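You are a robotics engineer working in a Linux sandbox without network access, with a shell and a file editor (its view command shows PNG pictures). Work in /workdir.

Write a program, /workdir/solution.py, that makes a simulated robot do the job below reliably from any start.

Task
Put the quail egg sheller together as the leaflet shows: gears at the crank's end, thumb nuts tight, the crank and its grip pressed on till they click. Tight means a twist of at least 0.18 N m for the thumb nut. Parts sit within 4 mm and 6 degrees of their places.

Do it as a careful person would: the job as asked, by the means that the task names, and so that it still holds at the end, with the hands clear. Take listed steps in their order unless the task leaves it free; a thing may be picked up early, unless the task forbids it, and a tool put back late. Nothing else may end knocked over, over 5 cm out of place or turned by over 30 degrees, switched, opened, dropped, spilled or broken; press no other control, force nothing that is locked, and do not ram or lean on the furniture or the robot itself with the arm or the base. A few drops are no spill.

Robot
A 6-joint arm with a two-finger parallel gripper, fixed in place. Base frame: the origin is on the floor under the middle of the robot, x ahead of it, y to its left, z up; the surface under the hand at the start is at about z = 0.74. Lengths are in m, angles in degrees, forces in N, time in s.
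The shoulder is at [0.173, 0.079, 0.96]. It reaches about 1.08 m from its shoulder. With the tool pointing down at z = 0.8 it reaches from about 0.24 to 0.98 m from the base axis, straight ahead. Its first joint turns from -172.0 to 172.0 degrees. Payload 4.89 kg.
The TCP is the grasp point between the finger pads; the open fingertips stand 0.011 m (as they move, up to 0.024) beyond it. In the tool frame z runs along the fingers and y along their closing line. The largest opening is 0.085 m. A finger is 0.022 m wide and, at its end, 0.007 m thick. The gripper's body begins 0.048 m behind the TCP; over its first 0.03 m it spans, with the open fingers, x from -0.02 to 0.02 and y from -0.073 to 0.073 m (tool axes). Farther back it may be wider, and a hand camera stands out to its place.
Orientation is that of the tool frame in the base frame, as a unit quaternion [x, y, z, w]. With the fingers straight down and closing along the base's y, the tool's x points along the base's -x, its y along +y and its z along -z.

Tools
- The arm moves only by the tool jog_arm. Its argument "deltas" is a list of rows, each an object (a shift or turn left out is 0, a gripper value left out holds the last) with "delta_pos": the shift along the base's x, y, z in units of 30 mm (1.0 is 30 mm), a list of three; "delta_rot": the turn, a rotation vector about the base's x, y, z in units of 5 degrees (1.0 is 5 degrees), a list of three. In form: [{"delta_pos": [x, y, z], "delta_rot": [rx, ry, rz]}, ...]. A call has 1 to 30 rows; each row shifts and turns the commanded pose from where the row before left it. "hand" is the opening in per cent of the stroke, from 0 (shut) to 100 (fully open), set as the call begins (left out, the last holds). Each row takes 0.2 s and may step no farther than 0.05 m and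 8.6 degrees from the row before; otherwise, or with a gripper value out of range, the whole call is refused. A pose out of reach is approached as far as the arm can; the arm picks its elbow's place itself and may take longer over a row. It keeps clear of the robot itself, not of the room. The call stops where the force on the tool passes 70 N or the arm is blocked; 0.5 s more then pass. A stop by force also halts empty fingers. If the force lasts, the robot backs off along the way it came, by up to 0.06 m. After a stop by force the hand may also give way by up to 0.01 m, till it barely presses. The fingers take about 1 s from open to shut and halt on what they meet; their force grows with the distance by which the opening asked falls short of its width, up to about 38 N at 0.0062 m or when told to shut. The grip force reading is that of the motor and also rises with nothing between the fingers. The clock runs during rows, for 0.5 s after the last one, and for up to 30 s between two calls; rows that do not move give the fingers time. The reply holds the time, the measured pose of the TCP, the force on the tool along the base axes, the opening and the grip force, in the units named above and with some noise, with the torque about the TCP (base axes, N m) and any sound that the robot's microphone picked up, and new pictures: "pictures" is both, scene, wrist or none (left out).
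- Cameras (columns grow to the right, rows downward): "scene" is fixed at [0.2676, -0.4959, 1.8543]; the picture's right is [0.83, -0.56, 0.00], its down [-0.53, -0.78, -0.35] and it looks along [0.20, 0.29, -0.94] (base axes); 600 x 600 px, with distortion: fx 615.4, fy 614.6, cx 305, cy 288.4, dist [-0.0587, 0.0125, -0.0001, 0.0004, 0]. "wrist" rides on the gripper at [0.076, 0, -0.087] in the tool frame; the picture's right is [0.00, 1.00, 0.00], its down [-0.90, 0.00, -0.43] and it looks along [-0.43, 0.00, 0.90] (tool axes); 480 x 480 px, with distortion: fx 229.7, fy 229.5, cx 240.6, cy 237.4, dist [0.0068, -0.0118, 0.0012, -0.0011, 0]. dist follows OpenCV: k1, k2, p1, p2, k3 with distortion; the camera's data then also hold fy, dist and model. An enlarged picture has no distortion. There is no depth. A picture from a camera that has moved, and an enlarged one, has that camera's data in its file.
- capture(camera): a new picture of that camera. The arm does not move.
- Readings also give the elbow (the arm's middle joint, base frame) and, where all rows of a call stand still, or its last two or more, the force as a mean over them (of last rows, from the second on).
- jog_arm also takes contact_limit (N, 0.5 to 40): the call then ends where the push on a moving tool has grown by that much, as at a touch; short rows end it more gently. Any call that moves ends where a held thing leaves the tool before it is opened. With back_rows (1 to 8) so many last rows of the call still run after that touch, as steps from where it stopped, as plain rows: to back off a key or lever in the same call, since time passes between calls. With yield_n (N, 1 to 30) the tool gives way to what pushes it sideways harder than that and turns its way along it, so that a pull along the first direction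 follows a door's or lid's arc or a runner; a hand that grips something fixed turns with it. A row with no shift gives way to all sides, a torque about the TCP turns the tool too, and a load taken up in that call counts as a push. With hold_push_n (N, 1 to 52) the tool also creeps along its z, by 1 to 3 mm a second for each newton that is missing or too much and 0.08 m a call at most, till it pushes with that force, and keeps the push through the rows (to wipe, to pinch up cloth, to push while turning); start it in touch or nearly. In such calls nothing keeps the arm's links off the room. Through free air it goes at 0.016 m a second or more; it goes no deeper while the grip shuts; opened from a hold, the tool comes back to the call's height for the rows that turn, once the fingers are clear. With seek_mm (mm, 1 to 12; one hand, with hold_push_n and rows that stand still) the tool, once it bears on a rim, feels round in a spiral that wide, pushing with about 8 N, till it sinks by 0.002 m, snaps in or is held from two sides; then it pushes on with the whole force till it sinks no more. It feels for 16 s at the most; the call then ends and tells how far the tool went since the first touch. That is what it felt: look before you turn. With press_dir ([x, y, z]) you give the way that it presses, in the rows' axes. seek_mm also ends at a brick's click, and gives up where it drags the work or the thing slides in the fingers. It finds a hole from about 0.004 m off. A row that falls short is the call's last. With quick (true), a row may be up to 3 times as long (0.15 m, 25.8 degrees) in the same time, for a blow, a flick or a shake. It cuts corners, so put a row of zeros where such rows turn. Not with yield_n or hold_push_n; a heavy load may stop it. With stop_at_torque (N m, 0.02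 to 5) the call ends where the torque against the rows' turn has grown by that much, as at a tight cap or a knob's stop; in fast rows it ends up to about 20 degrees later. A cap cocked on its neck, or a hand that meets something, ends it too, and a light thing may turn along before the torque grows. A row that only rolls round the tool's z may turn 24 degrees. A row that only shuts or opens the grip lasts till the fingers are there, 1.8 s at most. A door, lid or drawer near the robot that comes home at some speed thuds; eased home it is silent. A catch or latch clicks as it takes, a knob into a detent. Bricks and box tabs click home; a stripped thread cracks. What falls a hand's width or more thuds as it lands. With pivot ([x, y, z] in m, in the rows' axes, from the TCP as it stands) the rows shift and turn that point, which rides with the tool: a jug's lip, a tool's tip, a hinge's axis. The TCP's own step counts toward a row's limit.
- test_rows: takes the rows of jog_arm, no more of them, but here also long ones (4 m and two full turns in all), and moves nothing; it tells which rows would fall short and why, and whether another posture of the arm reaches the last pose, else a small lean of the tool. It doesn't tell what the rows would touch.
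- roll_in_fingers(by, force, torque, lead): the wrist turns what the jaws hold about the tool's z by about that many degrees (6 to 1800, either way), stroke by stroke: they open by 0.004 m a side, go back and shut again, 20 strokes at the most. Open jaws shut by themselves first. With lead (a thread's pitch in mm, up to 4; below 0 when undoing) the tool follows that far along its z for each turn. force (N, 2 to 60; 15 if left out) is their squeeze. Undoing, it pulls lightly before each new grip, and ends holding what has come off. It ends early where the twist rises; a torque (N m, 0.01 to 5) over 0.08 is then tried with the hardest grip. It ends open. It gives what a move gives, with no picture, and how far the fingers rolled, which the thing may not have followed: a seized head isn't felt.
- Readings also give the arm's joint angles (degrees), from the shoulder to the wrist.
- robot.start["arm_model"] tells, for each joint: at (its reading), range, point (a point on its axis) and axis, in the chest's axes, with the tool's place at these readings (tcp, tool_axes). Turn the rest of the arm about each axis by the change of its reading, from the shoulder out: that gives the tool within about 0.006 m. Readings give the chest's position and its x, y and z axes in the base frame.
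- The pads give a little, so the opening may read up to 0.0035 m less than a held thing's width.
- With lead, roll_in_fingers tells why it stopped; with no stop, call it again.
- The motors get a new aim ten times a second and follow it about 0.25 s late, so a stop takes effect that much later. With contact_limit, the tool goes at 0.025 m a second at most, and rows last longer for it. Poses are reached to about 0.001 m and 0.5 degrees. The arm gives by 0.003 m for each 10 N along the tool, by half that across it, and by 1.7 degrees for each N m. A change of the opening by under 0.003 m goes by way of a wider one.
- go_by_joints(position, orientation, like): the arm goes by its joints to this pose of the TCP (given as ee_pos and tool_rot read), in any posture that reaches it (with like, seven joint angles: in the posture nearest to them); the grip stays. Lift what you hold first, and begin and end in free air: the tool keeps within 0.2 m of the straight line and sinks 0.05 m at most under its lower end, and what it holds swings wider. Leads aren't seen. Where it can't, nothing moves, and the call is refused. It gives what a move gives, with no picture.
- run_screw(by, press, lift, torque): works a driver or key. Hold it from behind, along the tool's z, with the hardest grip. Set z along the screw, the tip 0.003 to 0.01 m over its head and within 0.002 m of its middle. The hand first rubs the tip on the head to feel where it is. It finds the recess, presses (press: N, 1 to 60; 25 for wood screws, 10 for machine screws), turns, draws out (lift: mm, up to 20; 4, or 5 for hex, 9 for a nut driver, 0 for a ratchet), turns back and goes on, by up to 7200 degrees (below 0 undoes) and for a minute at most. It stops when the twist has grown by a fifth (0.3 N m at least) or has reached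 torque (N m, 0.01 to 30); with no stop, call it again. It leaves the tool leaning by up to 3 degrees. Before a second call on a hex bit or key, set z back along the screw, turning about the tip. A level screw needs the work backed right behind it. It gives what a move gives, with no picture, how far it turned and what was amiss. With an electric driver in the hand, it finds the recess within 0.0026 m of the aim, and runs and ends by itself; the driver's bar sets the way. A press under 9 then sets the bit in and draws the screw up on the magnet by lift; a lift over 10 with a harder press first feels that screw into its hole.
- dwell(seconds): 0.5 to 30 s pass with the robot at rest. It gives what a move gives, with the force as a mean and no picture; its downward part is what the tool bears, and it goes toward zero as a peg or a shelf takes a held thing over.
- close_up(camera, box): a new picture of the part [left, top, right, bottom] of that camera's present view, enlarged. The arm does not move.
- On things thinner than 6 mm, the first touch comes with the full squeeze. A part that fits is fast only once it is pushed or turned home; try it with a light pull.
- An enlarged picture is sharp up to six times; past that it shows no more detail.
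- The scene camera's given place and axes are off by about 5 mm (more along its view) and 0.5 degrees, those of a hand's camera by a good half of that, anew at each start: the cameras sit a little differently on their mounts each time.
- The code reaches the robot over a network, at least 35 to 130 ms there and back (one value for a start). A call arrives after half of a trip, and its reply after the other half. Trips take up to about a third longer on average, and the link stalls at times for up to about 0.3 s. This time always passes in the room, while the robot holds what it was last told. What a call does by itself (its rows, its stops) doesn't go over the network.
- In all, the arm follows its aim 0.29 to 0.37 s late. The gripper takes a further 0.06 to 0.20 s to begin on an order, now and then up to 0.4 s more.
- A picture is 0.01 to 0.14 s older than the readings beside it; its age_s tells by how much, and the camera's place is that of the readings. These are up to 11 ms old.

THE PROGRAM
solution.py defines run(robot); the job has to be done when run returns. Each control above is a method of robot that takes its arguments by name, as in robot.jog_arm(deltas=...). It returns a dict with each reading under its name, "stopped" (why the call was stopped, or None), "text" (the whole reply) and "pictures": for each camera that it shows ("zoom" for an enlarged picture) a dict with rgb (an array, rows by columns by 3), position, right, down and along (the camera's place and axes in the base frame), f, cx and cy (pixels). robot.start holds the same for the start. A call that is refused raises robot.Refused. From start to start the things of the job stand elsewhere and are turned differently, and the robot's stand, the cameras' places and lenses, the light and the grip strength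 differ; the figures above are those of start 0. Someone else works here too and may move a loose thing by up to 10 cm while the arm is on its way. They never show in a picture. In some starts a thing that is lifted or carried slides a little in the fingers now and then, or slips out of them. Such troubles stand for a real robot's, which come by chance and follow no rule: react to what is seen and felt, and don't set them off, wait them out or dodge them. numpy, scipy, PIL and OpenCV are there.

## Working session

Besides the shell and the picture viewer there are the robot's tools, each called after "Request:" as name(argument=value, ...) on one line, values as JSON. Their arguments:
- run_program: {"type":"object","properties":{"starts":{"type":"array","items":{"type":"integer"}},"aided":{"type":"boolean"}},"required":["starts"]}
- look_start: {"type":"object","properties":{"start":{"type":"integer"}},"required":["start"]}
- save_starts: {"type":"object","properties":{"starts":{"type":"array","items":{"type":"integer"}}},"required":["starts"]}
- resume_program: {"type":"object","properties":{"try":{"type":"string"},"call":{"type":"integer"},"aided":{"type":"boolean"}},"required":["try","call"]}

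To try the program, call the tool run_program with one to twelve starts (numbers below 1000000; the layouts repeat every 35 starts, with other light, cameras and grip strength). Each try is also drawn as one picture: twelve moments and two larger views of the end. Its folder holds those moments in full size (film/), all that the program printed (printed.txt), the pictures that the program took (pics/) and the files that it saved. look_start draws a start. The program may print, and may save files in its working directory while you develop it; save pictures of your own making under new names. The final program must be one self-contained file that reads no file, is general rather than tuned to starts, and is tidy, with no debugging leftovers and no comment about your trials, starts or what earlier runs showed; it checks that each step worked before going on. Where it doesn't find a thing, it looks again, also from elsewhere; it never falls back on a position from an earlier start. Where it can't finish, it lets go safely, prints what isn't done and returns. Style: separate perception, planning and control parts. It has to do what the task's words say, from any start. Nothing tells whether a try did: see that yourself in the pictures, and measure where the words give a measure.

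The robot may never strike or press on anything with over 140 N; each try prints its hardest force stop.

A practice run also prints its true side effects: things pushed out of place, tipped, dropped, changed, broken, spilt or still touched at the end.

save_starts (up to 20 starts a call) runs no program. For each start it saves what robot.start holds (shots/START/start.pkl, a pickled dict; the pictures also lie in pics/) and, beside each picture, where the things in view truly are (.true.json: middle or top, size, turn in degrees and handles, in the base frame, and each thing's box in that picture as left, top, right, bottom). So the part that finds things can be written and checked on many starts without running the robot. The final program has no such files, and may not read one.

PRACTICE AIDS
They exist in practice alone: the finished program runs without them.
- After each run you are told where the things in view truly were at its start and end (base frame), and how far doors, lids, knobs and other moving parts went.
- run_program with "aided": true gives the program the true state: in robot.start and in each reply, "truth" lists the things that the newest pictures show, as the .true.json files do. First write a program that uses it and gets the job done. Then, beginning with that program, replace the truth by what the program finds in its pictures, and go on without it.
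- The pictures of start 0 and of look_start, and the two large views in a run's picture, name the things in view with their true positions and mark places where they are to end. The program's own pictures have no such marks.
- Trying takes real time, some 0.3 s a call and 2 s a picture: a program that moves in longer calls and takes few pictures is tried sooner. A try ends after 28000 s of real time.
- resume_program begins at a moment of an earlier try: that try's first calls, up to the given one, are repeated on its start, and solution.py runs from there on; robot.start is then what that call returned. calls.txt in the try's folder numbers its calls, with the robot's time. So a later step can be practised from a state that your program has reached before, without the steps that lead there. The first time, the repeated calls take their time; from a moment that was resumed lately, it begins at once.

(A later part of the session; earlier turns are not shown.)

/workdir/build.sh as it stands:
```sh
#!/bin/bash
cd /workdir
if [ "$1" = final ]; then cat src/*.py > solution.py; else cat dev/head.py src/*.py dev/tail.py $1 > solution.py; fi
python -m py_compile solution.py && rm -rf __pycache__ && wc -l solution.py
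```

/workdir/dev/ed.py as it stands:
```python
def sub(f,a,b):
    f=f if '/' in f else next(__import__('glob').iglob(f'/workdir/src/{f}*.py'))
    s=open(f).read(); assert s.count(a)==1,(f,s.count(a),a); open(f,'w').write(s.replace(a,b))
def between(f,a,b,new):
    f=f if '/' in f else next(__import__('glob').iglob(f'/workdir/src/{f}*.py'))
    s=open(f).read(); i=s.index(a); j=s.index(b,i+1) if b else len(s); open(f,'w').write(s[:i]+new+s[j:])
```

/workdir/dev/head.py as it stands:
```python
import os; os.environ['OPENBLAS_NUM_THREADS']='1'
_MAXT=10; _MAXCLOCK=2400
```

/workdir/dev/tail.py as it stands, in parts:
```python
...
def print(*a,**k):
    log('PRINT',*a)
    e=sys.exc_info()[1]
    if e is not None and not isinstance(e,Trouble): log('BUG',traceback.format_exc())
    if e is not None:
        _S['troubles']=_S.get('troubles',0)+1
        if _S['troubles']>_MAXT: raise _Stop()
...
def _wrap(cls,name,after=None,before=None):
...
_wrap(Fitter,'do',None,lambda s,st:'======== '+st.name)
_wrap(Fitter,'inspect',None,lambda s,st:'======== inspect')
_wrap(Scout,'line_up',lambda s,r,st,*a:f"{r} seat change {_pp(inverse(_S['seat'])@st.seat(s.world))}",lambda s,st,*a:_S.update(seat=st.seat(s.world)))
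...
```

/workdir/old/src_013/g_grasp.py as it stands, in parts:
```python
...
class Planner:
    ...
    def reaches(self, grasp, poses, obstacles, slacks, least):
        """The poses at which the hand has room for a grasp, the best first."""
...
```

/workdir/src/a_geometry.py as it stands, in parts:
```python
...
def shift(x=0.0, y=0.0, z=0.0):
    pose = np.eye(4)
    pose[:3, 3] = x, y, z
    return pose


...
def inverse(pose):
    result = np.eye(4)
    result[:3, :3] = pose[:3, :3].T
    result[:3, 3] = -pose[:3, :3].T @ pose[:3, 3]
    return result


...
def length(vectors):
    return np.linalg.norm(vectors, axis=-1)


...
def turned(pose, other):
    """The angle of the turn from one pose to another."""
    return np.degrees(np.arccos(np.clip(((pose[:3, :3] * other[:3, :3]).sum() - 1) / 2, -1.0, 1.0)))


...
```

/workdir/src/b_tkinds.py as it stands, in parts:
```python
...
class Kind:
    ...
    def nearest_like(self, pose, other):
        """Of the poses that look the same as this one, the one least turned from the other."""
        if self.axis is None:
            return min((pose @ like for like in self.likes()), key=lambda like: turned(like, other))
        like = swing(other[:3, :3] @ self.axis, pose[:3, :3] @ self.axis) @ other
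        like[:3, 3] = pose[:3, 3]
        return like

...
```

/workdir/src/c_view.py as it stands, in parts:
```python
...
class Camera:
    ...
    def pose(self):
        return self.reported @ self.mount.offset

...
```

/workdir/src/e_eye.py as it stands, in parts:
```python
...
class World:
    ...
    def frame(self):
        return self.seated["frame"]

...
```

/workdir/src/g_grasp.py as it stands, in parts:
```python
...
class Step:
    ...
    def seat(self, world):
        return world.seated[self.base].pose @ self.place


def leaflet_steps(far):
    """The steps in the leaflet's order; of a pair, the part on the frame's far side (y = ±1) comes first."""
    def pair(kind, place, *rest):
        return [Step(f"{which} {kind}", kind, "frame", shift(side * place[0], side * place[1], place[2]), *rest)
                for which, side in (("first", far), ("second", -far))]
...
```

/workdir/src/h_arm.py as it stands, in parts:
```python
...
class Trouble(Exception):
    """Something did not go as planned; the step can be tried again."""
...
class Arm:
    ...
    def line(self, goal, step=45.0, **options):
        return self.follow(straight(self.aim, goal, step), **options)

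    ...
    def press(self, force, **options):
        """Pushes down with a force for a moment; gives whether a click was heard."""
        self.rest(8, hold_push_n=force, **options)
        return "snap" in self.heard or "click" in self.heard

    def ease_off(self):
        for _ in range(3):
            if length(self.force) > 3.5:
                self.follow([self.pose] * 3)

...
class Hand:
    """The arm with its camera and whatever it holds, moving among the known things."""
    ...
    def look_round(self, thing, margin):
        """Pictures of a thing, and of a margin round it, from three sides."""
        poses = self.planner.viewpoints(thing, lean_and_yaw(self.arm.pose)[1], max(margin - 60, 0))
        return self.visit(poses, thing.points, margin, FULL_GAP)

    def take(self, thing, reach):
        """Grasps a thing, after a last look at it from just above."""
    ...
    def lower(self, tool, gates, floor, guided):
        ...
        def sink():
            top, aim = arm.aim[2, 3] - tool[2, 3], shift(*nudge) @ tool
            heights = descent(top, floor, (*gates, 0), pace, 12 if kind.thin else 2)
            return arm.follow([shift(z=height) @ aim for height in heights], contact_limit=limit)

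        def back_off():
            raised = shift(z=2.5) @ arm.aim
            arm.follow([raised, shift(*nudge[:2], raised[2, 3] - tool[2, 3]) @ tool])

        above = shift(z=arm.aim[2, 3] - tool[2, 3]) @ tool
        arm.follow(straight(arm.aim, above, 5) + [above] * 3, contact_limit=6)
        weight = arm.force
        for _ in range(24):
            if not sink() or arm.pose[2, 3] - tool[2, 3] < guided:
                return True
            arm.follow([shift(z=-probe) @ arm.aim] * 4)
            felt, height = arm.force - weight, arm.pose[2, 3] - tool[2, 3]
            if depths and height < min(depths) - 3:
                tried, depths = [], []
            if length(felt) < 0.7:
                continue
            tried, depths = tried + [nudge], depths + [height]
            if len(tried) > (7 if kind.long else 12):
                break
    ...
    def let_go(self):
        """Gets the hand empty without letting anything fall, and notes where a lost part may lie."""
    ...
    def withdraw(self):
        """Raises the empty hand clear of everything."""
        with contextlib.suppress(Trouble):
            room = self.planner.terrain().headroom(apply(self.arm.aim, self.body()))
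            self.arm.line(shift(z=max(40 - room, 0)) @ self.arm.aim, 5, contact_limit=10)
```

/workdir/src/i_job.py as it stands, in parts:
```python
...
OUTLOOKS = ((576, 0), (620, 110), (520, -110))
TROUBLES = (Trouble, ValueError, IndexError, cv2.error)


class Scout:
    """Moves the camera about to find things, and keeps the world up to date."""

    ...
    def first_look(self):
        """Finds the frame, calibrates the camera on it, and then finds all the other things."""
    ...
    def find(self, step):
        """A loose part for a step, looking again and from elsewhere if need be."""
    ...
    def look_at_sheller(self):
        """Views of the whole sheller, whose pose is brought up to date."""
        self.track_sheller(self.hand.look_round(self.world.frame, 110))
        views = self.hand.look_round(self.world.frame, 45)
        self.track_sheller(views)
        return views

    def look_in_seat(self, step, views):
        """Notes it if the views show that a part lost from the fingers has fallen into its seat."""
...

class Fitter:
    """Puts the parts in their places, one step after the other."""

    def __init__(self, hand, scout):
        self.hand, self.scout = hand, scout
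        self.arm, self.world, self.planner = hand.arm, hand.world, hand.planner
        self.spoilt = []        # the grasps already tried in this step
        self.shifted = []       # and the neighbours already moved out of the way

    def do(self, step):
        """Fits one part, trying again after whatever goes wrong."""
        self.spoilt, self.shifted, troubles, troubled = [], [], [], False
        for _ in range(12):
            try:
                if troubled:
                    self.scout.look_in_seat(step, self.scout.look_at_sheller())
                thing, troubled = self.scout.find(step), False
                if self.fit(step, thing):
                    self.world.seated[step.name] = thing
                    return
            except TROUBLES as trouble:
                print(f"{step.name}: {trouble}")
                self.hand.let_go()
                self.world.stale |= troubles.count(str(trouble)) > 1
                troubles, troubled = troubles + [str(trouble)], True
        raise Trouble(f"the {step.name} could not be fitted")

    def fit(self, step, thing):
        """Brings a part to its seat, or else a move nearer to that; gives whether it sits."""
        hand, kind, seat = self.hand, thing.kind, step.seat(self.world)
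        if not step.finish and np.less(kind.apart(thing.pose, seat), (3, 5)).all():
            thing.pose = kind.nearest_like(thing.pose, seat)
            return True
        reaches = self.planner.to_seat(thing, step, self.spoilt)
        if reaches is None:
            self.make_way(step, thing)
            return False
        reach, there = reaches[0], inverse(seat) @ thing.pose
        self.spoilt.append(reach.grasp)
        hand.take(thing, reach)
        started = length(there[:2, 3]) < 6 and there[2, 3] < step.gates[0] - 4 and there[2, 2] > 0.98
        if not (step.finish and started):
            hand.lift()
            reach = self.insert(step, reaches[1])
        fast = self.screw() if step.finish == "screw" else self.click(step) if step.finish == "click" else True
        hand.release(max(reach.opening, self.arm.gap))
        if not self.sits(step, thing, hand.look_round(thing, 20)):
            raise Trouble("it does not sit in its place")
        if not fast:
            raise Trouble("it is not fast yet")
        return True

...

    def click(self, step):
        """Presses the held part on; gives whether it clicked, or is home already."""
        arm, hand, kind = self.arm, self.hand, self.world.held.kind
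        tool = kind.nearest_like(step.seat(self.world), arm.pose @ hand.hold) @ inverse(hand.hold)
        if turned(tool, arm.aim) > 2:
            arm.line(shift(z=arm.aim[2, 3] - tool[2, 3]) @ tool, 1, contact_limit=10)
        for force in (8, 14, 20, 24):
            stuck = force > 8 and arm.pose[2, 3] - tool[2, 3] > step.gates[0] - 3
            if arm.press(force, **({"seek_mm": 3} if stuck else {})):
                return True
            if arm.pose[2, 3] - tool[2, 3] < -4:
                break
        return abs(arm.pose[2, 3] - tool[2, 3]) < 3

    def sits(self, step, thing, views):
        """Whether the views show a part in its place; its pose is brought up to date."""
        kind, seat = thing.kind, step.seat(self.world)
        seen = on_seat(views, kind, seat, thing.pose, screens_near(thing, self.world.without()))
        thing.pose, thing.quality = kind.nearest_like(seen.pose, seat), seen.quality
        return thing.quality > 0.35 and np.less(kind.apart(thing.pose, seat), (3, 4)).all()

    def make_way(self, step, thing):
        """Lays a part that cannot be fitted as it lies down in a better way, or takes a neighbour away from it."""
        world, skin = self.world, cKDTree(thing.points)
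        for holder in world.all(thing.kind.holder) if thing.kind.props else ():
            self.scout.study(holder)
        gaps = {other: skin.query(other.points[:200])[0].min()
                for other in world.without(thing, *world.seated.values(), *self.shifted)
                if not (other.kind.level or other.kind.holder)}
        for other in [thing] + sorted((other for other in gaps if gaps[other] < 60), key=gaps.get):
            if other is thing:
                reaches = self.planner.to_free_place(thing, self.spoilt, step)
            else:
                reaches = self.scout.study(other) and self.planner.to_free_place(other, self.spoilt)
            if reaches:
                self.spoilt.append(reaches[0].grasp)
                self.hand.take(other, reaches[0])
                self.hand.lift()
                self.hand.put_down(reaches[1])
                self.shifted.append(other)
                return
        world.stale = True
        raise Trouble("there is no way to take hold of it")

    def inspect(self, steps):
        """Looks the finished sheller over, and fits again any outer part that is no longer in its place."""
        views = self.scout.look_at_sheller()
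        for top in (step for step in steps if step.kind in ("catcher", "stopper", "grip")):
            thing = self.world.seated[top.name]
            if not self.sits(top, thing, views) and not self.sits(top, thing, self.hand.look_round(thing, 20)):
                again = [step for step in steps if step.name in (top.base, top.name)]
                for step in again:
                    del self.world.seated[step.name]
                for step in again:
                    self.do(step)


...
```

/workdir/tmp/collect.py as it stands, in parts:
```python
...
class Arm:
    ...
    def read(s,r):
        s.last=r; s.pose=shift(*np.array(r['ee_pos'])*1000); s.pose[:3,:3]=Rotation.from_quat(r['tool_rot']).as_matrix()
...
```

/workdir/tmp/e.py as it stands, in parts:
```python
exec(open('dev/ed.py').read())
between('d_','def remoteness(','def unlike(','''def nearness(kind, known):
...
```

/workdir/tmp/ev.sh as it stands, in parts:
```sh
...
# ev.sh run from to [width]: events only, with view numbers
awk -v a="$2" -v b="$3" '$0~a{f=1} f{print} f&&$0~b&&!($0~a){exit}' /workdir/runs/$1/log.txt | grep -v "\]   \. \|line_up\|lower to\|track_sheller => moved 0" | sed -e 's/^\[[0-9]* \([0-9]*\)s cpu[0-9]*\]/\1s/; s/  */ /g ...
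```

```bash
cd /workdir && sed -n 326,392p runs/019_start162/log.txt | grep -v "take view" | sed -e 's/cpu[0-9]*//; s/  */ /g' | cut -c1-170
```

```text
[262 486s ] take => view 88
[263 488s ] . jog_ 7 [105. -59.1 -22.8] {'hand': 100.0} -> [827. 40.5 958.6] F [0.6 0.1 0.5] T [-0.02, -0.01, -0.03] gap 84.9 j72.8 
[264 488s ] take => view 89
[264 488s ] study => True pane q0.74 c[792.3 168.9 790.1] yaw -93.6 up[-0. 0. 57.3] true-est [-0.3 -0.9 -0.1] tilt 0 yaw -94.0
[264 488s ] to_seat => width 3 gcost 0.0 [792.3 168.9 841.2] lean[ 0. -0.] yaw 86 open 21 rise 0 cost 1.4 -> [ 682.7 -141.5 845.4] lean[0. 0.] yaw -87 open 15 rise 0 cost
[265 496s ] . jog_ 28 [-35.9 128.2 -76. ] {'hand': 24.71} -> [793.3 166.6 883.3] F [ 0.4 -0.7 0. ] T [-0.03, 0.0, -0.03] gap 20.7 j-84.2 
[266 496s ] take => view 90
[267 497s ] . jog_ 4 [ -0.2 0.8 -18. ] {'contact_limit': 5} -> [794.3 167.5 864.8] F [-0.6 -0.5 0.3] T [0.01, -0.01, 0.04] gap 20.7 j-84.1 
[268 500s ] . jog_ 10 [ -0.6 0.6 -23.9] {'contact_limit': 5} -> [792.7 169.2 841.3] F [ 0.4 -0.6 0.7] T [0.02, 0.0, 0.0] gap 20.7 j-83.7 
[269 501s ] . jog_ 1 [0. 0. 0.] {'hand': 0.0} -> [792.7 169.1 841.3] F [-0. -0.1 -0.1] T [-0.02, 0.04, 0.02] gap 2.8 j-83.7 
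[270 503s ] . jog_ 5 [ 0. 0. 22.3] {'contact_limit': 9} -> [792.3 168.8 863.6] F [-1.2 0.2 -0.2] T [0.01, -0.02, 0.01] gap 2.8 j-83.7 
[271 509s ] . jog_ 27 [ -59.7 -308.3 125. ] -> [ 732.5 -138.2 988.1] F [-0.3 0.9 -1.6] T [0.02, 0.03, 0.01] gap 2.8 j64.7 
[272 509s ] take => view 91
[273 511s ] . jog_ 4 [-99.9 -4.6 0. ] -> [ 634.6 -141.9 988.3] F [ 0.2 -0.4 -0.1] T [-0.02, 0.0, 0.03] gap 2.8 j60.6 
[274 511s ] take => view 92
[274 511s ] track_sheller => moved 0.3 frame q0.61 c[ 724.9 -117.8 800.5] yaw -87.3 up[-0. -0. 57.3] true-est [ 0.1 -0.2 -3.5] tilt 0 yaw -87.0
[275 513s ] . jog_ 5 [ 49.8 2.2 -35.8] -> [ 681.9 -140.6 954.2] F [ 0.2 0.2 -1.2] T [-0.04, 0.0, -0.01] gap 2.8 j62.6 
[276 513s ] take => view 93
[276 513s ] look_at_held => pane q0.69 change [0.1 0.3 0. ] r[ 0. -0. -0.1] true-est [-0.1 1. -0. ] tilt 1 yaw 93.0
[276 513s ] line_up => True seat change [-0.1 0.1 0. ] r[-0. -0. 0.]
[276 513s ] lower to [ 682.6 -141.4 845.4] ((81.3,), -1.5, 45)
[277 515s ] . jog_ 4 [-0.1 -0.1 0. ] {'contact_limit': 6} -> [ 681. -141.1 953.3] F [-0.1 0.1 -0.6] T [0.0, 0.0, 0.01] gap 2.8 j62.5 
[278 522s ] . jog_ 30 [ 0.5 -0.1 -28.2] {'contact_limit': 2.2} -> [ 682.9 -139.8 926.9] F [-0.4 -0.2 0.3] T [0.08, 0.02, 0.01] gap 2.8 j62.7 row 29: TOUCH
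[279 523s ] . jog_ 4 [ 0. 0. -0.8] -> [ 682.9 -139.9 926.6] F [ 0.1 -0.2 1.7] T [0.14, -0.02, 0.0] gap 2.8 j62.6 
[280 524s ] . jog_ 2 [ 0.5 -0.8 2.5] -> [ 683.5 -141.9 928.8] F [ 0. 0.5 -0.8] T [0.01, -0.01, -0.02] gap 2.8 j62.6 
[281 526s ] . jog_ 30 [ -0.1 -0.1 -35. ] {'contact_limit': 2.2} -> [ 683.2 -141.8 926.3] F [ 0. 0. -1.1] T [0.04, -0.01, 0.02] gap 2.8 j62.8 row 7: TOUCH
[282 528s ] . jog_ 4 [ 0. 0. -0.8] -> [ 683.2 -141.9 926.4] F [-0.3 0.1 -0.3] T [0.03, 0.0, 0.0] gap 2.8 j62.8 
[283 529s ] . jog_ 30 [ -0. -0.1 -48.6] {'contact_limit': 2.2} -> [ 683.2 -141.9 925.8] F [ 0.9 -0.3 0.1] T [0.01, -0.02, 0.02] gap 2.8 j62.8 row 3: TOUCH
[284 530s ] . jog_ 4 [ 0. 0. -0.8] -> [ 682.6 -141.2 925.7] F [ 0.2 -0.2 -0.3] T [0.03, 0.01, 0.04] gap 2.8 j62.9 
[285 532s ] . jog_ 30 [ 0.1 -0.4 -52. ] {'contact_limit': 2.2} -> [ 683.3 -141.5 924.9] F [-0.6 -0.5 -0.4] T [0.03, -0.02, -0.01] gap 2.8 j62.4 row 4: TOUCH
[286 533s ] . jog_ 4 [ 0. 0. -0.8] -> [ 683.4 -141.6 925.2] F [ 0.1 -0.1 -0.6] T [0.03, 0.02, -0.02] gap 2.8 j62.4 
[287 534s ] . jog_ 30 [ -0.1 -0.4 -55.4] {'contact_limit': 2.2} -> [ 683.4 -141.5 924.8] F [-1.1 -0.4 0.2] T [0.03, 0.03, 0.0] gap 2.8 j62.4 row 2: TOUCH
[288 536s ] . jog_ 4 [ 0. 0. -0.8] -> [ 683.4 -141.5 924.8] F [-0.1 -0.1 0.3] T [0.02, -0.01, 0.0] gap 2.8 j62.4 
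[289 537s ] . jog_ 2 [0.3 0.3 2.5] -> [ 683.3 -142.9 927.4] F [-0.4 0.7 -0.2] T [0.0, 0.01, 0.04] gap 2.8 j62.3 
[290 539s ] . jog_ 30 [ 0.1 0.4 -45.2] {'contact_limit': 2.2} -> [ 684. -141.9 924.5] F [ 0. -0.3 0.3] T [0.03, 0.04, -0.04] gap 2.8 j62.4 row 7: TOUCH
[291 540s ] . jog_ 4 [ 0. 0. -0.8] -> [ 683.5 -142.3 924.1] F [-0.1 0. 1.6] T [0.18, 0.0, 0.0] gap 2.8 j62.5 
[292 541s ] . jog_ 2 [-1.4 -0.8 2.5] -> [ 682.6 -142.9 925.7] F [-0.3 0.7 -0.9] T [-0.01, 0.04, 0.0] gap 2.8 j62.5 
[293 543s ] . jog_ 30 [ -0.1 0.2 -48.6] {'contact_limit': 2.2} -> [ 682.7 -142.7 923.9] F [-0.4 0.1 -1.2] T [0.01, -0.04, -0.03] gap 2.8 j62.4 row 6: TOUCH
[294 544s ] . jog_ 4 [ 0. 0. -0.8] -> [ 682.4 -143.2 923.9] F [ 0.3 -0.1 -0.2] T [0.0, -0.03, 0.0] gap 2.8 j62.3 
[295 546s ] . jog_ 30 [ -0.1 0.3 -65.6] {'contact_limit': 2.2} -> [ 682. -142.7 923.6] F [0.3 0.6 0.2] T [0.1, -0.06, 0.05] gap 2.8 j62.2 row 3: TOUCH
[296 547s ] . jog_ 4 [ 0. 0. -0.8] -> [ 681.6 -142. 923.2] F [ 0.7 -0.9 1.7] T [0.08, -0.06, 0.06] gap 2.8 j62.2 
[297 548s ] . jog_ 2 [1.7 0.3 2.5] -> [ 683.4 -142.6 925.9] F [ 0.2 0.8 -0.1] T [0.02, 0.0, -0.02] gap 2.8 j62.8 
[298 550s ] . jog_ 30 [ 0.2 0.1 -52. ] {'contact_limit': 2.2} -> [ 684.1 -141.6 923.1] F [ 0.7 0. -0.6] T [0.04, -0.02, 0.03] gap 2.8 j62.9 row 7: TOUCH
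[299 552s ] . jog_ 4 [ 0. 0. -0.8] -> [ 684.2 -141.7 923.2] F [ 0.2 -0.1 -0.2] T [0.01, 0.05, -0.03] gap 2.8 j62.9 
[300 553s ] . jog_ 30 [ -0.1 -0.1 -65.6] {'contact_limit': 2.2} -> [ 683.4 -142.2 922.8] F [ 0.3 0.2 -0.9] T [0.02, -0.02, 0.0] gap 2.8 j62.6 row 4: TOUCH
[301 555s ] . jog_ 4 [ 0. 0. -0.8] -> [ 683.5 -142.2 922.9] F [-0. -0.2 -0.9] T [0.02, 0.02, 0.01] gap 2.8 j62.6 
[302 556s ] . jog_ 30 [ 0.1 -0.1 -65.6] {'contact_limit': 2.2} -> [ 683.6 -142. 922.6] F [ 0.8 0.5 -0.2] T [0.07, -0.01, 0.0] gap 2.8 j62.6 row 3: TOUCH
[303 557s ] . jog_ 4 [ 0. 0. -0.8] -> [ 684. -141.7 922.4] F [-0.4 -0.5 1.9] T [0.16, 0.01, -0.07] gap 3.2 j62.3 
[304 558s ] . jog_ 2 [-1.3 -0.9 2.5] -> [ 683.2 -142.5 924.2] F [-0.1 -0.4 -0.5] T [0.01, 0.0, 0.02] gap 2.8 j62.2 
[305 560s ] . jog_ 30 [ -0.2 -0.1 -62.2] {'contact_limit': 2.2} -> [ 682.7 -142.8 922.4] F [ 0.4 -0.2 -0.7] T [0.03, -0.01, 0.0] gap 2.8 j62.1 row 6: TOUCH
[306 562s ] . jog_ 4 [ 0. 0. -0.8] -> [ 682.7 -142.8 922.4] F [-0. 0.3 -0.2] T [0.05, -0.01, 0.01] gap 2.8 j62.1 
[307 563s ] . jog_ 30 [ -0. -0. -62.2] {'contact_limit': 2.2} -> [ 682.2 -143.5 921.9] F [ 0.3 -0.2 -1.2] T [0.04, -0.03, 0.0] gap 2.8 j62.2 row 4: TOUCH
[308 564s ] . jog_ 4 [ 0. 0. -0.8] -> [ 682.6 -143.3 921.6] F [ 0. -0.5 2.2] T [0.17, 0.0, 0.03] gap 2.8 j62.3 
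[309 565s ] . jog_ 2 [ 0.9 -0. 2.5] -> [ 683.4 -142.4 922.7] F [-0.1 0.4 -0.2] T [0.0, 0.02, 0.0] gap 2.8 j62.6 
[310 567s ] . jog_ 30 [ 0. -0.2 -65.6] {'contact_limit': 2.2} -> [ 683.5 -142.4 922.2] F [-0.9 0.1 0.1] T [0.08, 0.01, -0.03] gap 2.8 j62.5 row 5: TOUCH
[311 568s ] . jog_ 4 [ 0. 0. -0.8] -> [ 683.5 -142.6 921.8] F [-0. -1. 1.9] T [0.16, 0.0, -0.03] gap 2.8 j62.5 
[312 570s ] . jog_ 2 [-0.4 -0.8 2.5] -> [ 682.6 -143.1 922.8] F [0.2 0.6 0.3] T [0.04, -0.03, 0.01] gap 2.8 j62.4 
[313 572s ] . jog_ 30 [ 0.1 -0.2 -62.2] {'contact_limit': 2.2} -> [ 682.4 -144.8 921.3] F [0.1 0. 0.4] T [0.03, 0.02, 0.01] gap 2.8 j62.3 row 7: TOUCH
[314 573s ] . jog_ 4 [ 0. 0. -0.8] -> [ 682. -145.4 920.9] F [0.7 0.2 1.2] T [0.14, -0.06, 0.02] gap 2.8 j62.1 
[315 574s ] . jog_ 2 [0.3 0.5 2.5] -> [ 682.6 -144.5 923.3] F [ 0.5 0.1 -0.3] T [-0.01, 0.0, 0.07] gap 2.8 j62.3 
[316 576s ] . jog_ 30 [ 0.1 0.2 -65.6] {'contact_limit': 2.2} -> [ 683.2 -143.7 921.4] F [0.4 0.5 0.4] T [0.04, 0.02, 0.02] gap 2.8 j62.5 row 6: TOUCH
[316 576s ] lower => False pane calls 40 off [ 0.6 -2.3 76. ]
[316 576s ] PRINT second pane: it does not go in
[317 578s ] . jog_ 5 [ 0. 0. 20.] {'contact_limit': 9} -> [ 682.5 -143.2 943.2] F [ 0.3 0.8 -0.5] T [-0.02, 0.02, 0.0] gap 2.8 j62.5 
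[317 578s ] put_down [792.3 168.9 841.2] lean[ 0. -0.] yaw 86 open 21 rise 0 cost 1.4
[318 584s ] . jog_ 29 [109.7 312.2 -60.6] -> [793.7 167.8 882.6] F [ 0.3 -0.6 -0.4] T [0.0, 0.02, 0.0] gap 2.8 j-83.6 
[319 584s ] take => view 94
```

```bash
cd /workdir && sed -n 84,133p runs/019_start168/log.txt | grep -v "take view" | sed -e 's/cpu[0-9]*//; s/  */ /g' | cut -c1-170
```

```text
[69 148s ] take => view 30
[69 148s ] track_sheller => moved 0.2 frame q0.67 c[ 632.1 -111.7 800.2] yaw -89.3 up[ 0. 0. 57.3] true-est [ 0.9 -0.3 -3.2] tilt 0 yaw -89.0
[70 150s ] . jog_ 6 [-110.1 -1. -35.9] -> [ 660.4 -133.7 894.6] F [ 0.8 -0.6 -0.7] T [0.02, -0.04, 0.03] gap 2.8 j64.2 
[71 150s ] take => view 31
[71 150s ] look_at_held => pan q0.71 change [-0.2 0.2 -3.2] r[-0.3 -2.4 -0. ] true-est [ 0.4 0.6 -3. ] tilt 0 yaw 91.0
[71 150s ] line_up => True seat change [-0. -0.1 -0. ] r[-0. -0. 0.]
[71 150s ] lower to [ 604.5 -133.7 783.2] ((81.3, 4.5), -1.5, 2.5)
[72 157s ] . jog_ 26 [-56. -0.8 0. ] {'contact_limit': 6} -> [ 604.1 -133.3 893.6] F [-0. -0.3 -0.8] T [-0.02, -0.01, -0.02] gap 2.8 j-117.3 
[73 164s ] . jog_ 30 [ 0.1 -0.1 -72.4] {'contact_limit': 2.2} -> [ 604.4 -133.2 821.9] F [ 0.6 0.6 -1.1] T [0.03, -0.01, -0.04] gap 2.8 j-117.3 
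[74 167s ] . jog_ 27 [ 0. -0.1 -39.8] {'contact_limit': 2.2} -> [ 604.8 -133.2 790.1] F [-0.2 -0.3 -0.1] T [0.07, 0.03, -0.01] gap 2.8 j-117.3 row 14: TOUCH
[75 169s ] . jog_ 4 [ 0. 0. -0.8] -> [ 604.8 -133.2 790.1] F [-0. -0.1 -0.1] T [0.04, 0.04, -0.03] gap 2.8 j-117.3 
[76 170s ] . jog_ 14 [-0.1 -0.1 -7.8] {'contact_limit': 2.2} -> [ 604.7 -133. 789.7] F [-0.5 -0.2 -0.6] T [0.12, 0.01, 0.01] gap 2.8 j-117.4 row 4: TOUCH
[77 172s ] . jog_ 4 [ 0. 0. -0.8] -> [ 604.8 -133.1 789.8] F [0. 0. 0.3] T [0.07, 0.04, 0.02] gap 2.8 j-117.4 
[78 173s ] . jog_ 2 [0.3 0.5 2.5] -> [ 605. -133.2 791.4] F [ 0.5 -0.3 -1.9] T [0.02, 0.0, 0.03] gap 2.8 j-117.2 
[79 175s ] . jog_ 17 [-0. 0.1 -9.8] {'contact_limit': 2.2} -> [ 605.3 -132.8 789.4] F [-0.9 0.8 0.4] T [0.09, -0.03, 0.0] gap 2.8 j-117.3 row 6: TOUCH
[80 176s ] . jog_ 4 [ 0. 0. -0.8] -> [ 605.3 -132.9 789.1] F [-0.2 -0.2 1.1] T [0.19, -0.01, -0.02] gap 2.8 j-117.4 
[81 178s ] . jog_ 2 [-1. 0. 2.5] -> [ 604.2 -132.3 791.3] F [ 2. 0.1 -1.7] T [-0.02, -0.02, -0.05] gap 2.8 j-117.6 
[82 179s ] . jog_ 16 [-0.1 -0.2 -9.6] {'contact_limit': 2.2} -> [ 604.3 -133.1 789.8] F [ 0.5 0.1 -1.1] T [0.03, 0.0, -0.05] gap 3.3 j-117.7 row 5: TOUCH
[83 181s ] . jog_ 4 [ 0. 0. -0.8] -> [ 604.4 -133.1 789.8] F [ 1. 0.2 -0.6] T [0.03, -0.01, -0.08] gap 2.8 j-117.7 
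[84 182s ] . jog_ 2 [ 1.2 -0.7 2.5] -> [ 605.1 -133.4 792.1] F [-0.2 0.8 -1.3] T [0.0, 0.02, -0.02] gap 2.8 j-117.6 
[85 184s ] . jog_ 17 [ 0.1 -0.1 -10.1] {'contact_limit': 2.2} -> [ 605.4 -133.5 789.4] F [-0.1 1.2 0.7] T [0.09, -0.01, 0.01] gap 2.8 j-117.7 row 8: TOUCH
[86 186s ] . jog_ 4 [ 0. 0. -0.8] -> [ 605.4 -133.5 789.4] F [0.1 0.3 0.6] T [0.12, 0.03, 0.03] gap 2.8 j-117.7 
[87 187s ] . jog_ 2 [0.4 0.7 2.5] -> [ 605.5 -132.3 790.6] F [ 0.5 0.6 -1.1] T [-0.01, 0.06, -0.04] gap 2.8 j-117.1 
[88 188s ] . jog_ 16 [ 0.1 -0.2 -9.4] {'contact_limit': 2.2} -> [ 605.2 -133.2 789.5] F [-0.3 0.6 -0.4] T [0.03, 0.03, 0.02] gap 2.8 j-117.3 row 5: TOUCH
[89 190s ] . jog_ 4 [ 0. 0. -0.8] -> [ 605.2 -133.1 789.5] F [-0.1 -0.3 0.2] T [0.07, 0.0, 0.01] gap 2.8 j-117.3 
[90 191s ] . jog_ 2 [-0.7 -1.5 2.5] -> [ 605.5 -134.5 791.3] F [-0.5 0. -0.1] T [-0.01, 0.02, -0.02] gap 2.8 j-117.3 
[91 193s ] . jog_ 17 [-0.2 0. -9.7] {'contact_limit': 2.2} -> [ 604.7 -134.9 789.5] F [ 0.5 0. -0.5] T [0.06, 0.01, 0.02] gap 2.8 j-117.5 row 5: TOUCH
[92 194s ] . jog_ 4 [ 0. 0. -0.8] -> [ 604.7 -134.9 789.5] F [ 0.2 -0.3 -0.1] T [0.07, -0.02, 0.04] gap 2.8 j-117.5 
[93 195s ] . jog_ 2 [-0.4 2.5 2.5] -> [ 604.3 -132.3 791.6] F [ 0.1 -0.7 -1. ] T [-0.04, 0.04, 0.0] gap 2.8 j-117.2 
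[94 197s ] . jog_ 17 [ 0. 0.1 -9.8] {'contact_limit': 2.2} -> [ 604.6 -132.2 789.4] F [0.2 0.5 0.2] T [0.09, 0.02, 0.0] gap 2.8 j-117.3 row 7: TOUCH
[95 199s ] . jog_ 4 [ 0. 0. -0.8] -> [ 604.6 -132.2 789.4] F [-0.1 -0.4 0.3] T [0.09, 0.03, 0.01] gap 2.8 j-117.2 
[96 200s ] . jog_ 2 [0.9 0. 2.5] -> [ 604.6 -131.9 791.2] F [ 0.2 0.3 -1.5] T [0.01, -0.02, -0.04] gap 2.8 j-117.2 
[97 202s ] . jog_ 16 [ 0.2 -0.1 -9.6] {'contact_limit': 2.2} -> [ 605.4 -132.6 789.5] F [-0.7 -0.3 -0.1] T [0.05, 0.03, 0.0] gap 2.8 j-117.2 row 5: TOUCH
[98 203s ] . jog_ 4 [ 0. 0. -0.8] -> [ 605.4 -132.5 789.6] F [-0.2 -0.1 -0. ] T [0.07, 0.0, 0.01] gap 2.8 j-117.2 
[99 204s ] . jog_ 2 [-0.5 -0.7 2.5] -> [ 604.9 -133.2 791.6] F [-0.4 -0.8 -0.1] T [0.01, 0.04, -0.02] gap 2.8 j-117.6 
[100 206s ] . jog_ 17 [ 0. 0.1 -9.8] {'contact_limit': 2.2} -> [ 605.2 -132.8 789.2] F [-0.2 0.5 0.7] T [0.08, -0.01, 0.07] gap 2.8 j-117.3 row 7: TOUCH
[100 206s ] lower => False pan calls 29 off [0.7 0.9 6. ]
[101 211s ] . jog_ 19 [ 0. 0. 82.3] {'contact_limit': 9} -> [ 604.7 -132.8 871.3] F [ 0.8 0.1 -1. ] T [0.03, 0.02, 0.02] gap 2.8 j-117.3 
[102 213s ] . jog_ 7 [108.9 55.6 55.1] -> [713. -76.6 925.1] F [ 0. 0.9 -1.5] T [0.0, 0.03, -0.02] gap 2.8 j-108.3 
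[103 213s ] take => view 32
[104 216s ] . jog_ 7 [-219.9 -2.9 0.1] -> [492.9 -79.7 925.7] F [-0.1 0.4 -0.6] T [0.0, 0.01, -0.01] gap 2.8 j-117.9 
[105 216s ] take => view 33
[105 216s ] track_sheller => moved 0.5 frame q0.65 c[ 632.3 -112. 800.3] yaw -89.3 up[ 0. -0. 57.3] true-est [ 0.7 0. -3.3] tilt 0 yaw -89.0
[106 218s ] . jog_ 7 [111. -53.9 -35.9] -> [ 604.7 -134. 889.9] F [-0.8 -0.2 -0.8] T [0.02, 0.01, 0.0] gap 2.8 j-117.7 
[107 218s ] take => view 34
[107 218s ] look_at_held => pan q0.74 change [-0.2 0.5 1.2] r[-2.6 0.1 0.1] true-est [-0.1 -0.3 -2.2] tilt 2 yaw -89.0
[107 218s ] line_up => True seat change [ 0.1 0.1 -0. ] r[-0. 0. 0.]
[107 218s ] PRINT pan: it cannot be fitted as it lies in the fingers
[108 221s ] . jog_ 5 [ 0. 0. 20.] {'contact_limit': 9} -> [ 604.4 -134. 909.9] F [ 0.2 -0.2 -0.9] T [0.01, 0.0, -0.03] gap 2.8 j-117.7 
[108 221s ] put_down [620.6 170.1 783.2] lean[-0. 0.] yaw 90 open 20 rise 0 cost 1.6
```

```bash
cd /workdir && cp -r src old/src_019 && cat > tmp/e20.py <<'EOF'
exec(open('dev/ed.py').read())
sub('h_','''        weight = arm.force
        for _ in range(24):
            if not sink() or arm.pose[2, 3] - tool[2, 3] < guided:
                return True
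''','''        weight, strayed = arm.force, 0
        for _ in range(27):
            touched = sink()
            off = arm.pose[:3, 3] - tool[:3, 3] - nudge
            if touched and length(off[:2]) > 1.8 and off[2] > 3 and strayed < 3:
                strayed += 1
                back_off()
                continue
            if not touched or off[2] < guided:
                return True
''')
sub('g_','''        return world.seated[self.base].pose @ self.place
''','''        return world.seated[self.base].pose @ self.place

    def begun(self, world, thing):
        """Whether a part is already on what it goes on, though perhaps not home."""
        there = inverse(self.seat(world)) @ thing.pose
        return length(there[:2, 3]) < 11 and -6 < there[2, 3] < self.gates[0] - 4 and there[2, 2] > 0.98
''')
between('i_','class Fitter:','    def fit(self','''class Fitter:
    """Puts the parts in their places, one step after the other."""

    def __init__(self, hand, scout, steps):
        self.hand, self.scout, self.steps = hand, scout, {step.name: step for step in steps}
        self.arm, self.world, self.planner = hand.arm, hand.world, hand.planner
        self.spoilt = []        # the grasps already tried in this step
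        self.shifted = []       # and the neighbours already moved out of the way

    def assemble(self):
        """Fits the parts in their order, going back to any that is seen to have left its place."""
        for _ in range(len(self.steps) + 8):
            step = next((step for name, step in self.steps.items() if name not in self.world.seated), None)
            if step:
                self.do(step)
            elif self.inspect():
                return
        raise Trouble("the parts do not stay in their places")

    def do(self, step):
        """Fits one part, trying again after whatever goes wrong, unless what it goes on has come off."""
        self.spoilt, self.shifted, troubles, troubled = [], [], [], False
        for _ in range(12):
            try:
                if troubled:
                    self.scout.look_in_seat(step, self.scout.look_at_sheller())
                thing = self.scout.find(step)
                if troubled and step.base in UNFASTENED and not step.begun(self.world, thing):
                    if not self.stays(self.steps[step.base]):
                        del self.world.seated[step.base]
                        return
                troubled = False
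                if self.fit(step, thing):
                    self.world.seated[step.name] = thing
                    return
            except TROUBLES as trouble:
                print(f"{step.name}: {trouble}")
                self.hand.let_go()
                self.world.stale |= troubles.count(str(trouble)) > 1
                troubles, troubled = troubles + [str(trouble)], True
        raise Trouble(f"the {step.name} could not be fitted")

''')
sub('i_','''        reach, there = reaches[0], inverse(seat) @ thing.pose
        self.spoilt.append(reach.grasp)
        hand.take(thing, reach)
        started = length(there[:2, 3]) < 6 and there[2, 3] < step.gates[0] - 4 and there[2, 2] > 0.98
        if not (step.finish and started):
''','''        reach = reaches[0]
        self.spoilt.append(reach.grasp)
        hand.take(thing, reach)
        if not (step.finish and step.begun(self.world, thing)):
''')
between('i_','    def click(self','    def sits(self','''    def click(self, step):
        """Presses the held part on; gives whether it clicked, or is home already."""
        arm, hand, kind = self.arm, self.hand, self.world.held.kind
        tool = kind.nearest_like(step.seat(self.world), arm.pose @ hand.hold) @ inverse(hand.hold)
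        if turned(tool, arm.aim) > 2:
            arm.line(shift(z=arm.aim[2, 3] - tool[2, 3]) @ tool, 1, contact_limit=10)
        for force in (8, 14, 20, 24):
            stuck = force > 8 and arm.pose[2, 3] - tool[2, 3] > step.gates[0] - 3
            clicked = arm.press(force, **({"seek_mm": 3} if stuck else {}))
            height = arm.pose[2, 3] - tool[2, 3]
            if height < -8 and not clicked:
                raise Trouble("it has missed what it goes on")
            if clicked or height < -4:
                break
        home = clicked or abs(height) < 3
        if home and step.base == "crank":
            self.turn_crank_back(tool)
        return home

    def turn_crank_back(self, tool):
        """Where pressing the grip on has turned the crank, leads it back by the grip to the tool's pose."""
        arm, way = self.arm, self.world.seated["crank"].pose[:3, 1]
        for _ in range(3):
            off = (tool - arm.pose)[:3, 3] @ way
            if abs(off) > 1.8:
                arm.ease_off()
                arm.line(shift(*off * way) @ arm.aim, 1, contact_limit=4)

''')
sub('i_','''    def make_way(self''','''    def stays(self, step, views=()):
        """Whether a fitted part is still in its place, by the views or else by a closer look."""
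        thing = self.world.seated[step.name]
        return (views and self.sits(step, thing, views)) or self.sits(step, thing, self.hand.look_round(thing, 20))

    def make_way(self''')
between('i_','    def inspect(self',None,'''    def inspect(self):
        """Looks the finished sheller over; gives whether its outer parts are all in their places."""
        views = self.scout.look_at_sheller()
        for name, again in OUTER_PARTS.items():
            if not self.stays(self.steps[name], views):
                for loose in again:
                    del self.world.seated[loose]
                return False
        return True


def run(robot):
    hand = Hand(robot)
    scout, steps = Scout(hand), leaflet_steps(1)
    try:
        scout.first_look()
        steps = leaflet_steps(1 if hand.world.frame.pose[0, 1] > 0 else -1)
        Fitter(hand, scout, steps).assemble()
        print("The sheller is put together.")
    except TROUBLES as trouble:
        hand.let_go()
        hand.withdraw()
        missing = [step.name for step in steps if step.name not in hand.world.seated]
        print(f"Stopped: {trouble}. Not done: {', '.join(missing) or 'the last look at the sheller'}.")
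''')
sub('i_','''TROUBLES = (Trouble, ValueError, IndexError, cv2.error)
''','''TROUBLES = (Trouble, ValueError, IndexError, cv2.error)
UNFASTENED = ("shaft", "hopper", "crank")       # parts that a mishap with the part on them can move
OUTER_PARTS = {"catcher": ("catcher",), "stopper": ("hopper", "stopper"),      # each with what is to be
               "crank": ("crank", "grip"), "grip": ("crank", "grip")}           # fitted again if it is off
''')
sub('/workdir/dev/tail.py',"_wrap(Fitter,'inspect',None,lambda s,st:'======== inspect')","_wrap(Fitter,'inspect',None,lambda s:'======== inspect')")
EOF
python tmp/e20.py && ./build.sh && awk 'length>120' src/*.py; grep -n "def on_seat" -A22 src/*.py | cut -d- -f3- ; grep -n "class World" -A60 src/*.py | cut -d- -f3-
```

```text
2331 solution.py
src/d_search.py:328:def on_seat(views, kind, seat, left_at, screens):
    """A fitted part as the views show it: on its seat, unless it plainly lies otherwise."""
    play = Doubt((1.5, 1.5, 0.3), (0.2, 0.2, 3))
    seated = Thing(kind, refine(views, kind.shape, seat, screens, play, (1, 0.5, 0.3), 500))
    others = [Thing(kind, refine(views, kind.shape, guess, screens, Doubt((3, 3, 4), (4, 4, 5))))
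              for guess in (left_at, shift(z=4) @ seat, shift(z=9) @ seat)]
    return likeliest(views, seated, others, screens, 0.07)


def likeliest(views, expected, others, screens, bonus):
    """The expected thing, unless the views bear out one of the others better by more than the bonus."""
    for thing in (expected, *others):
        thing.quality = quality(views, thing.kind, thing.pose, screens)
    return max([expected, *others], key=lambda thing: thing.quality + bonus * (thing is expected))
src/e_eye.py:34:class World:
    """The things on the table, the parts already in the frame and the part in the hand."""

    def __init__(self):
        self.table = ROUGH_TABLE
        self.things = []
        self.seated = {}
        self.held = None
        self.stale = False      # something was not as it is noted here, so all should be looked at again

    def all(self, name):
        return [thing for thing in self.things if thing.kind.name == name]

    def loose(self, name):
        return [thing for thing in self.all(name) if thing not in self.seated.values()]

    def without(self, *things):
        """The things that stand or lie somewhere, but for these."""
        return [thing for thing in self.things if thing not in things and thing is not self.held]

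    @property
    def frame(self):
        return self.seated["frame"]

    def sheller(self):
        """The frame and the parts in it as one thing."""
        to_frame = inverse(self.frame.pose)
        shape = Shape(*[apply(to_frame, thing.triangles) for thing in self.seated.values()])
        return Thing(Kind("sheller", {}, heights=(0,), shape=shape), self.frame.pose)

    def move_sheller(self, pose):
        """Notes a new pose of the frame, and with it of all that is in it or on it."""
        to_frame, corners = inverse(self.frame.pose), self.frame.kind.shape.corners
        for thing in self.without():
            centre = apply(to_frame, thing.centre)
            if thing in self.seated.values() or np.all(((corners.min(0) < centre) & (centre < corners.max(0)))[:2]):
                thing.pose = pose @ to_frame @ thing.pose
        self.frame.pose = pose
```

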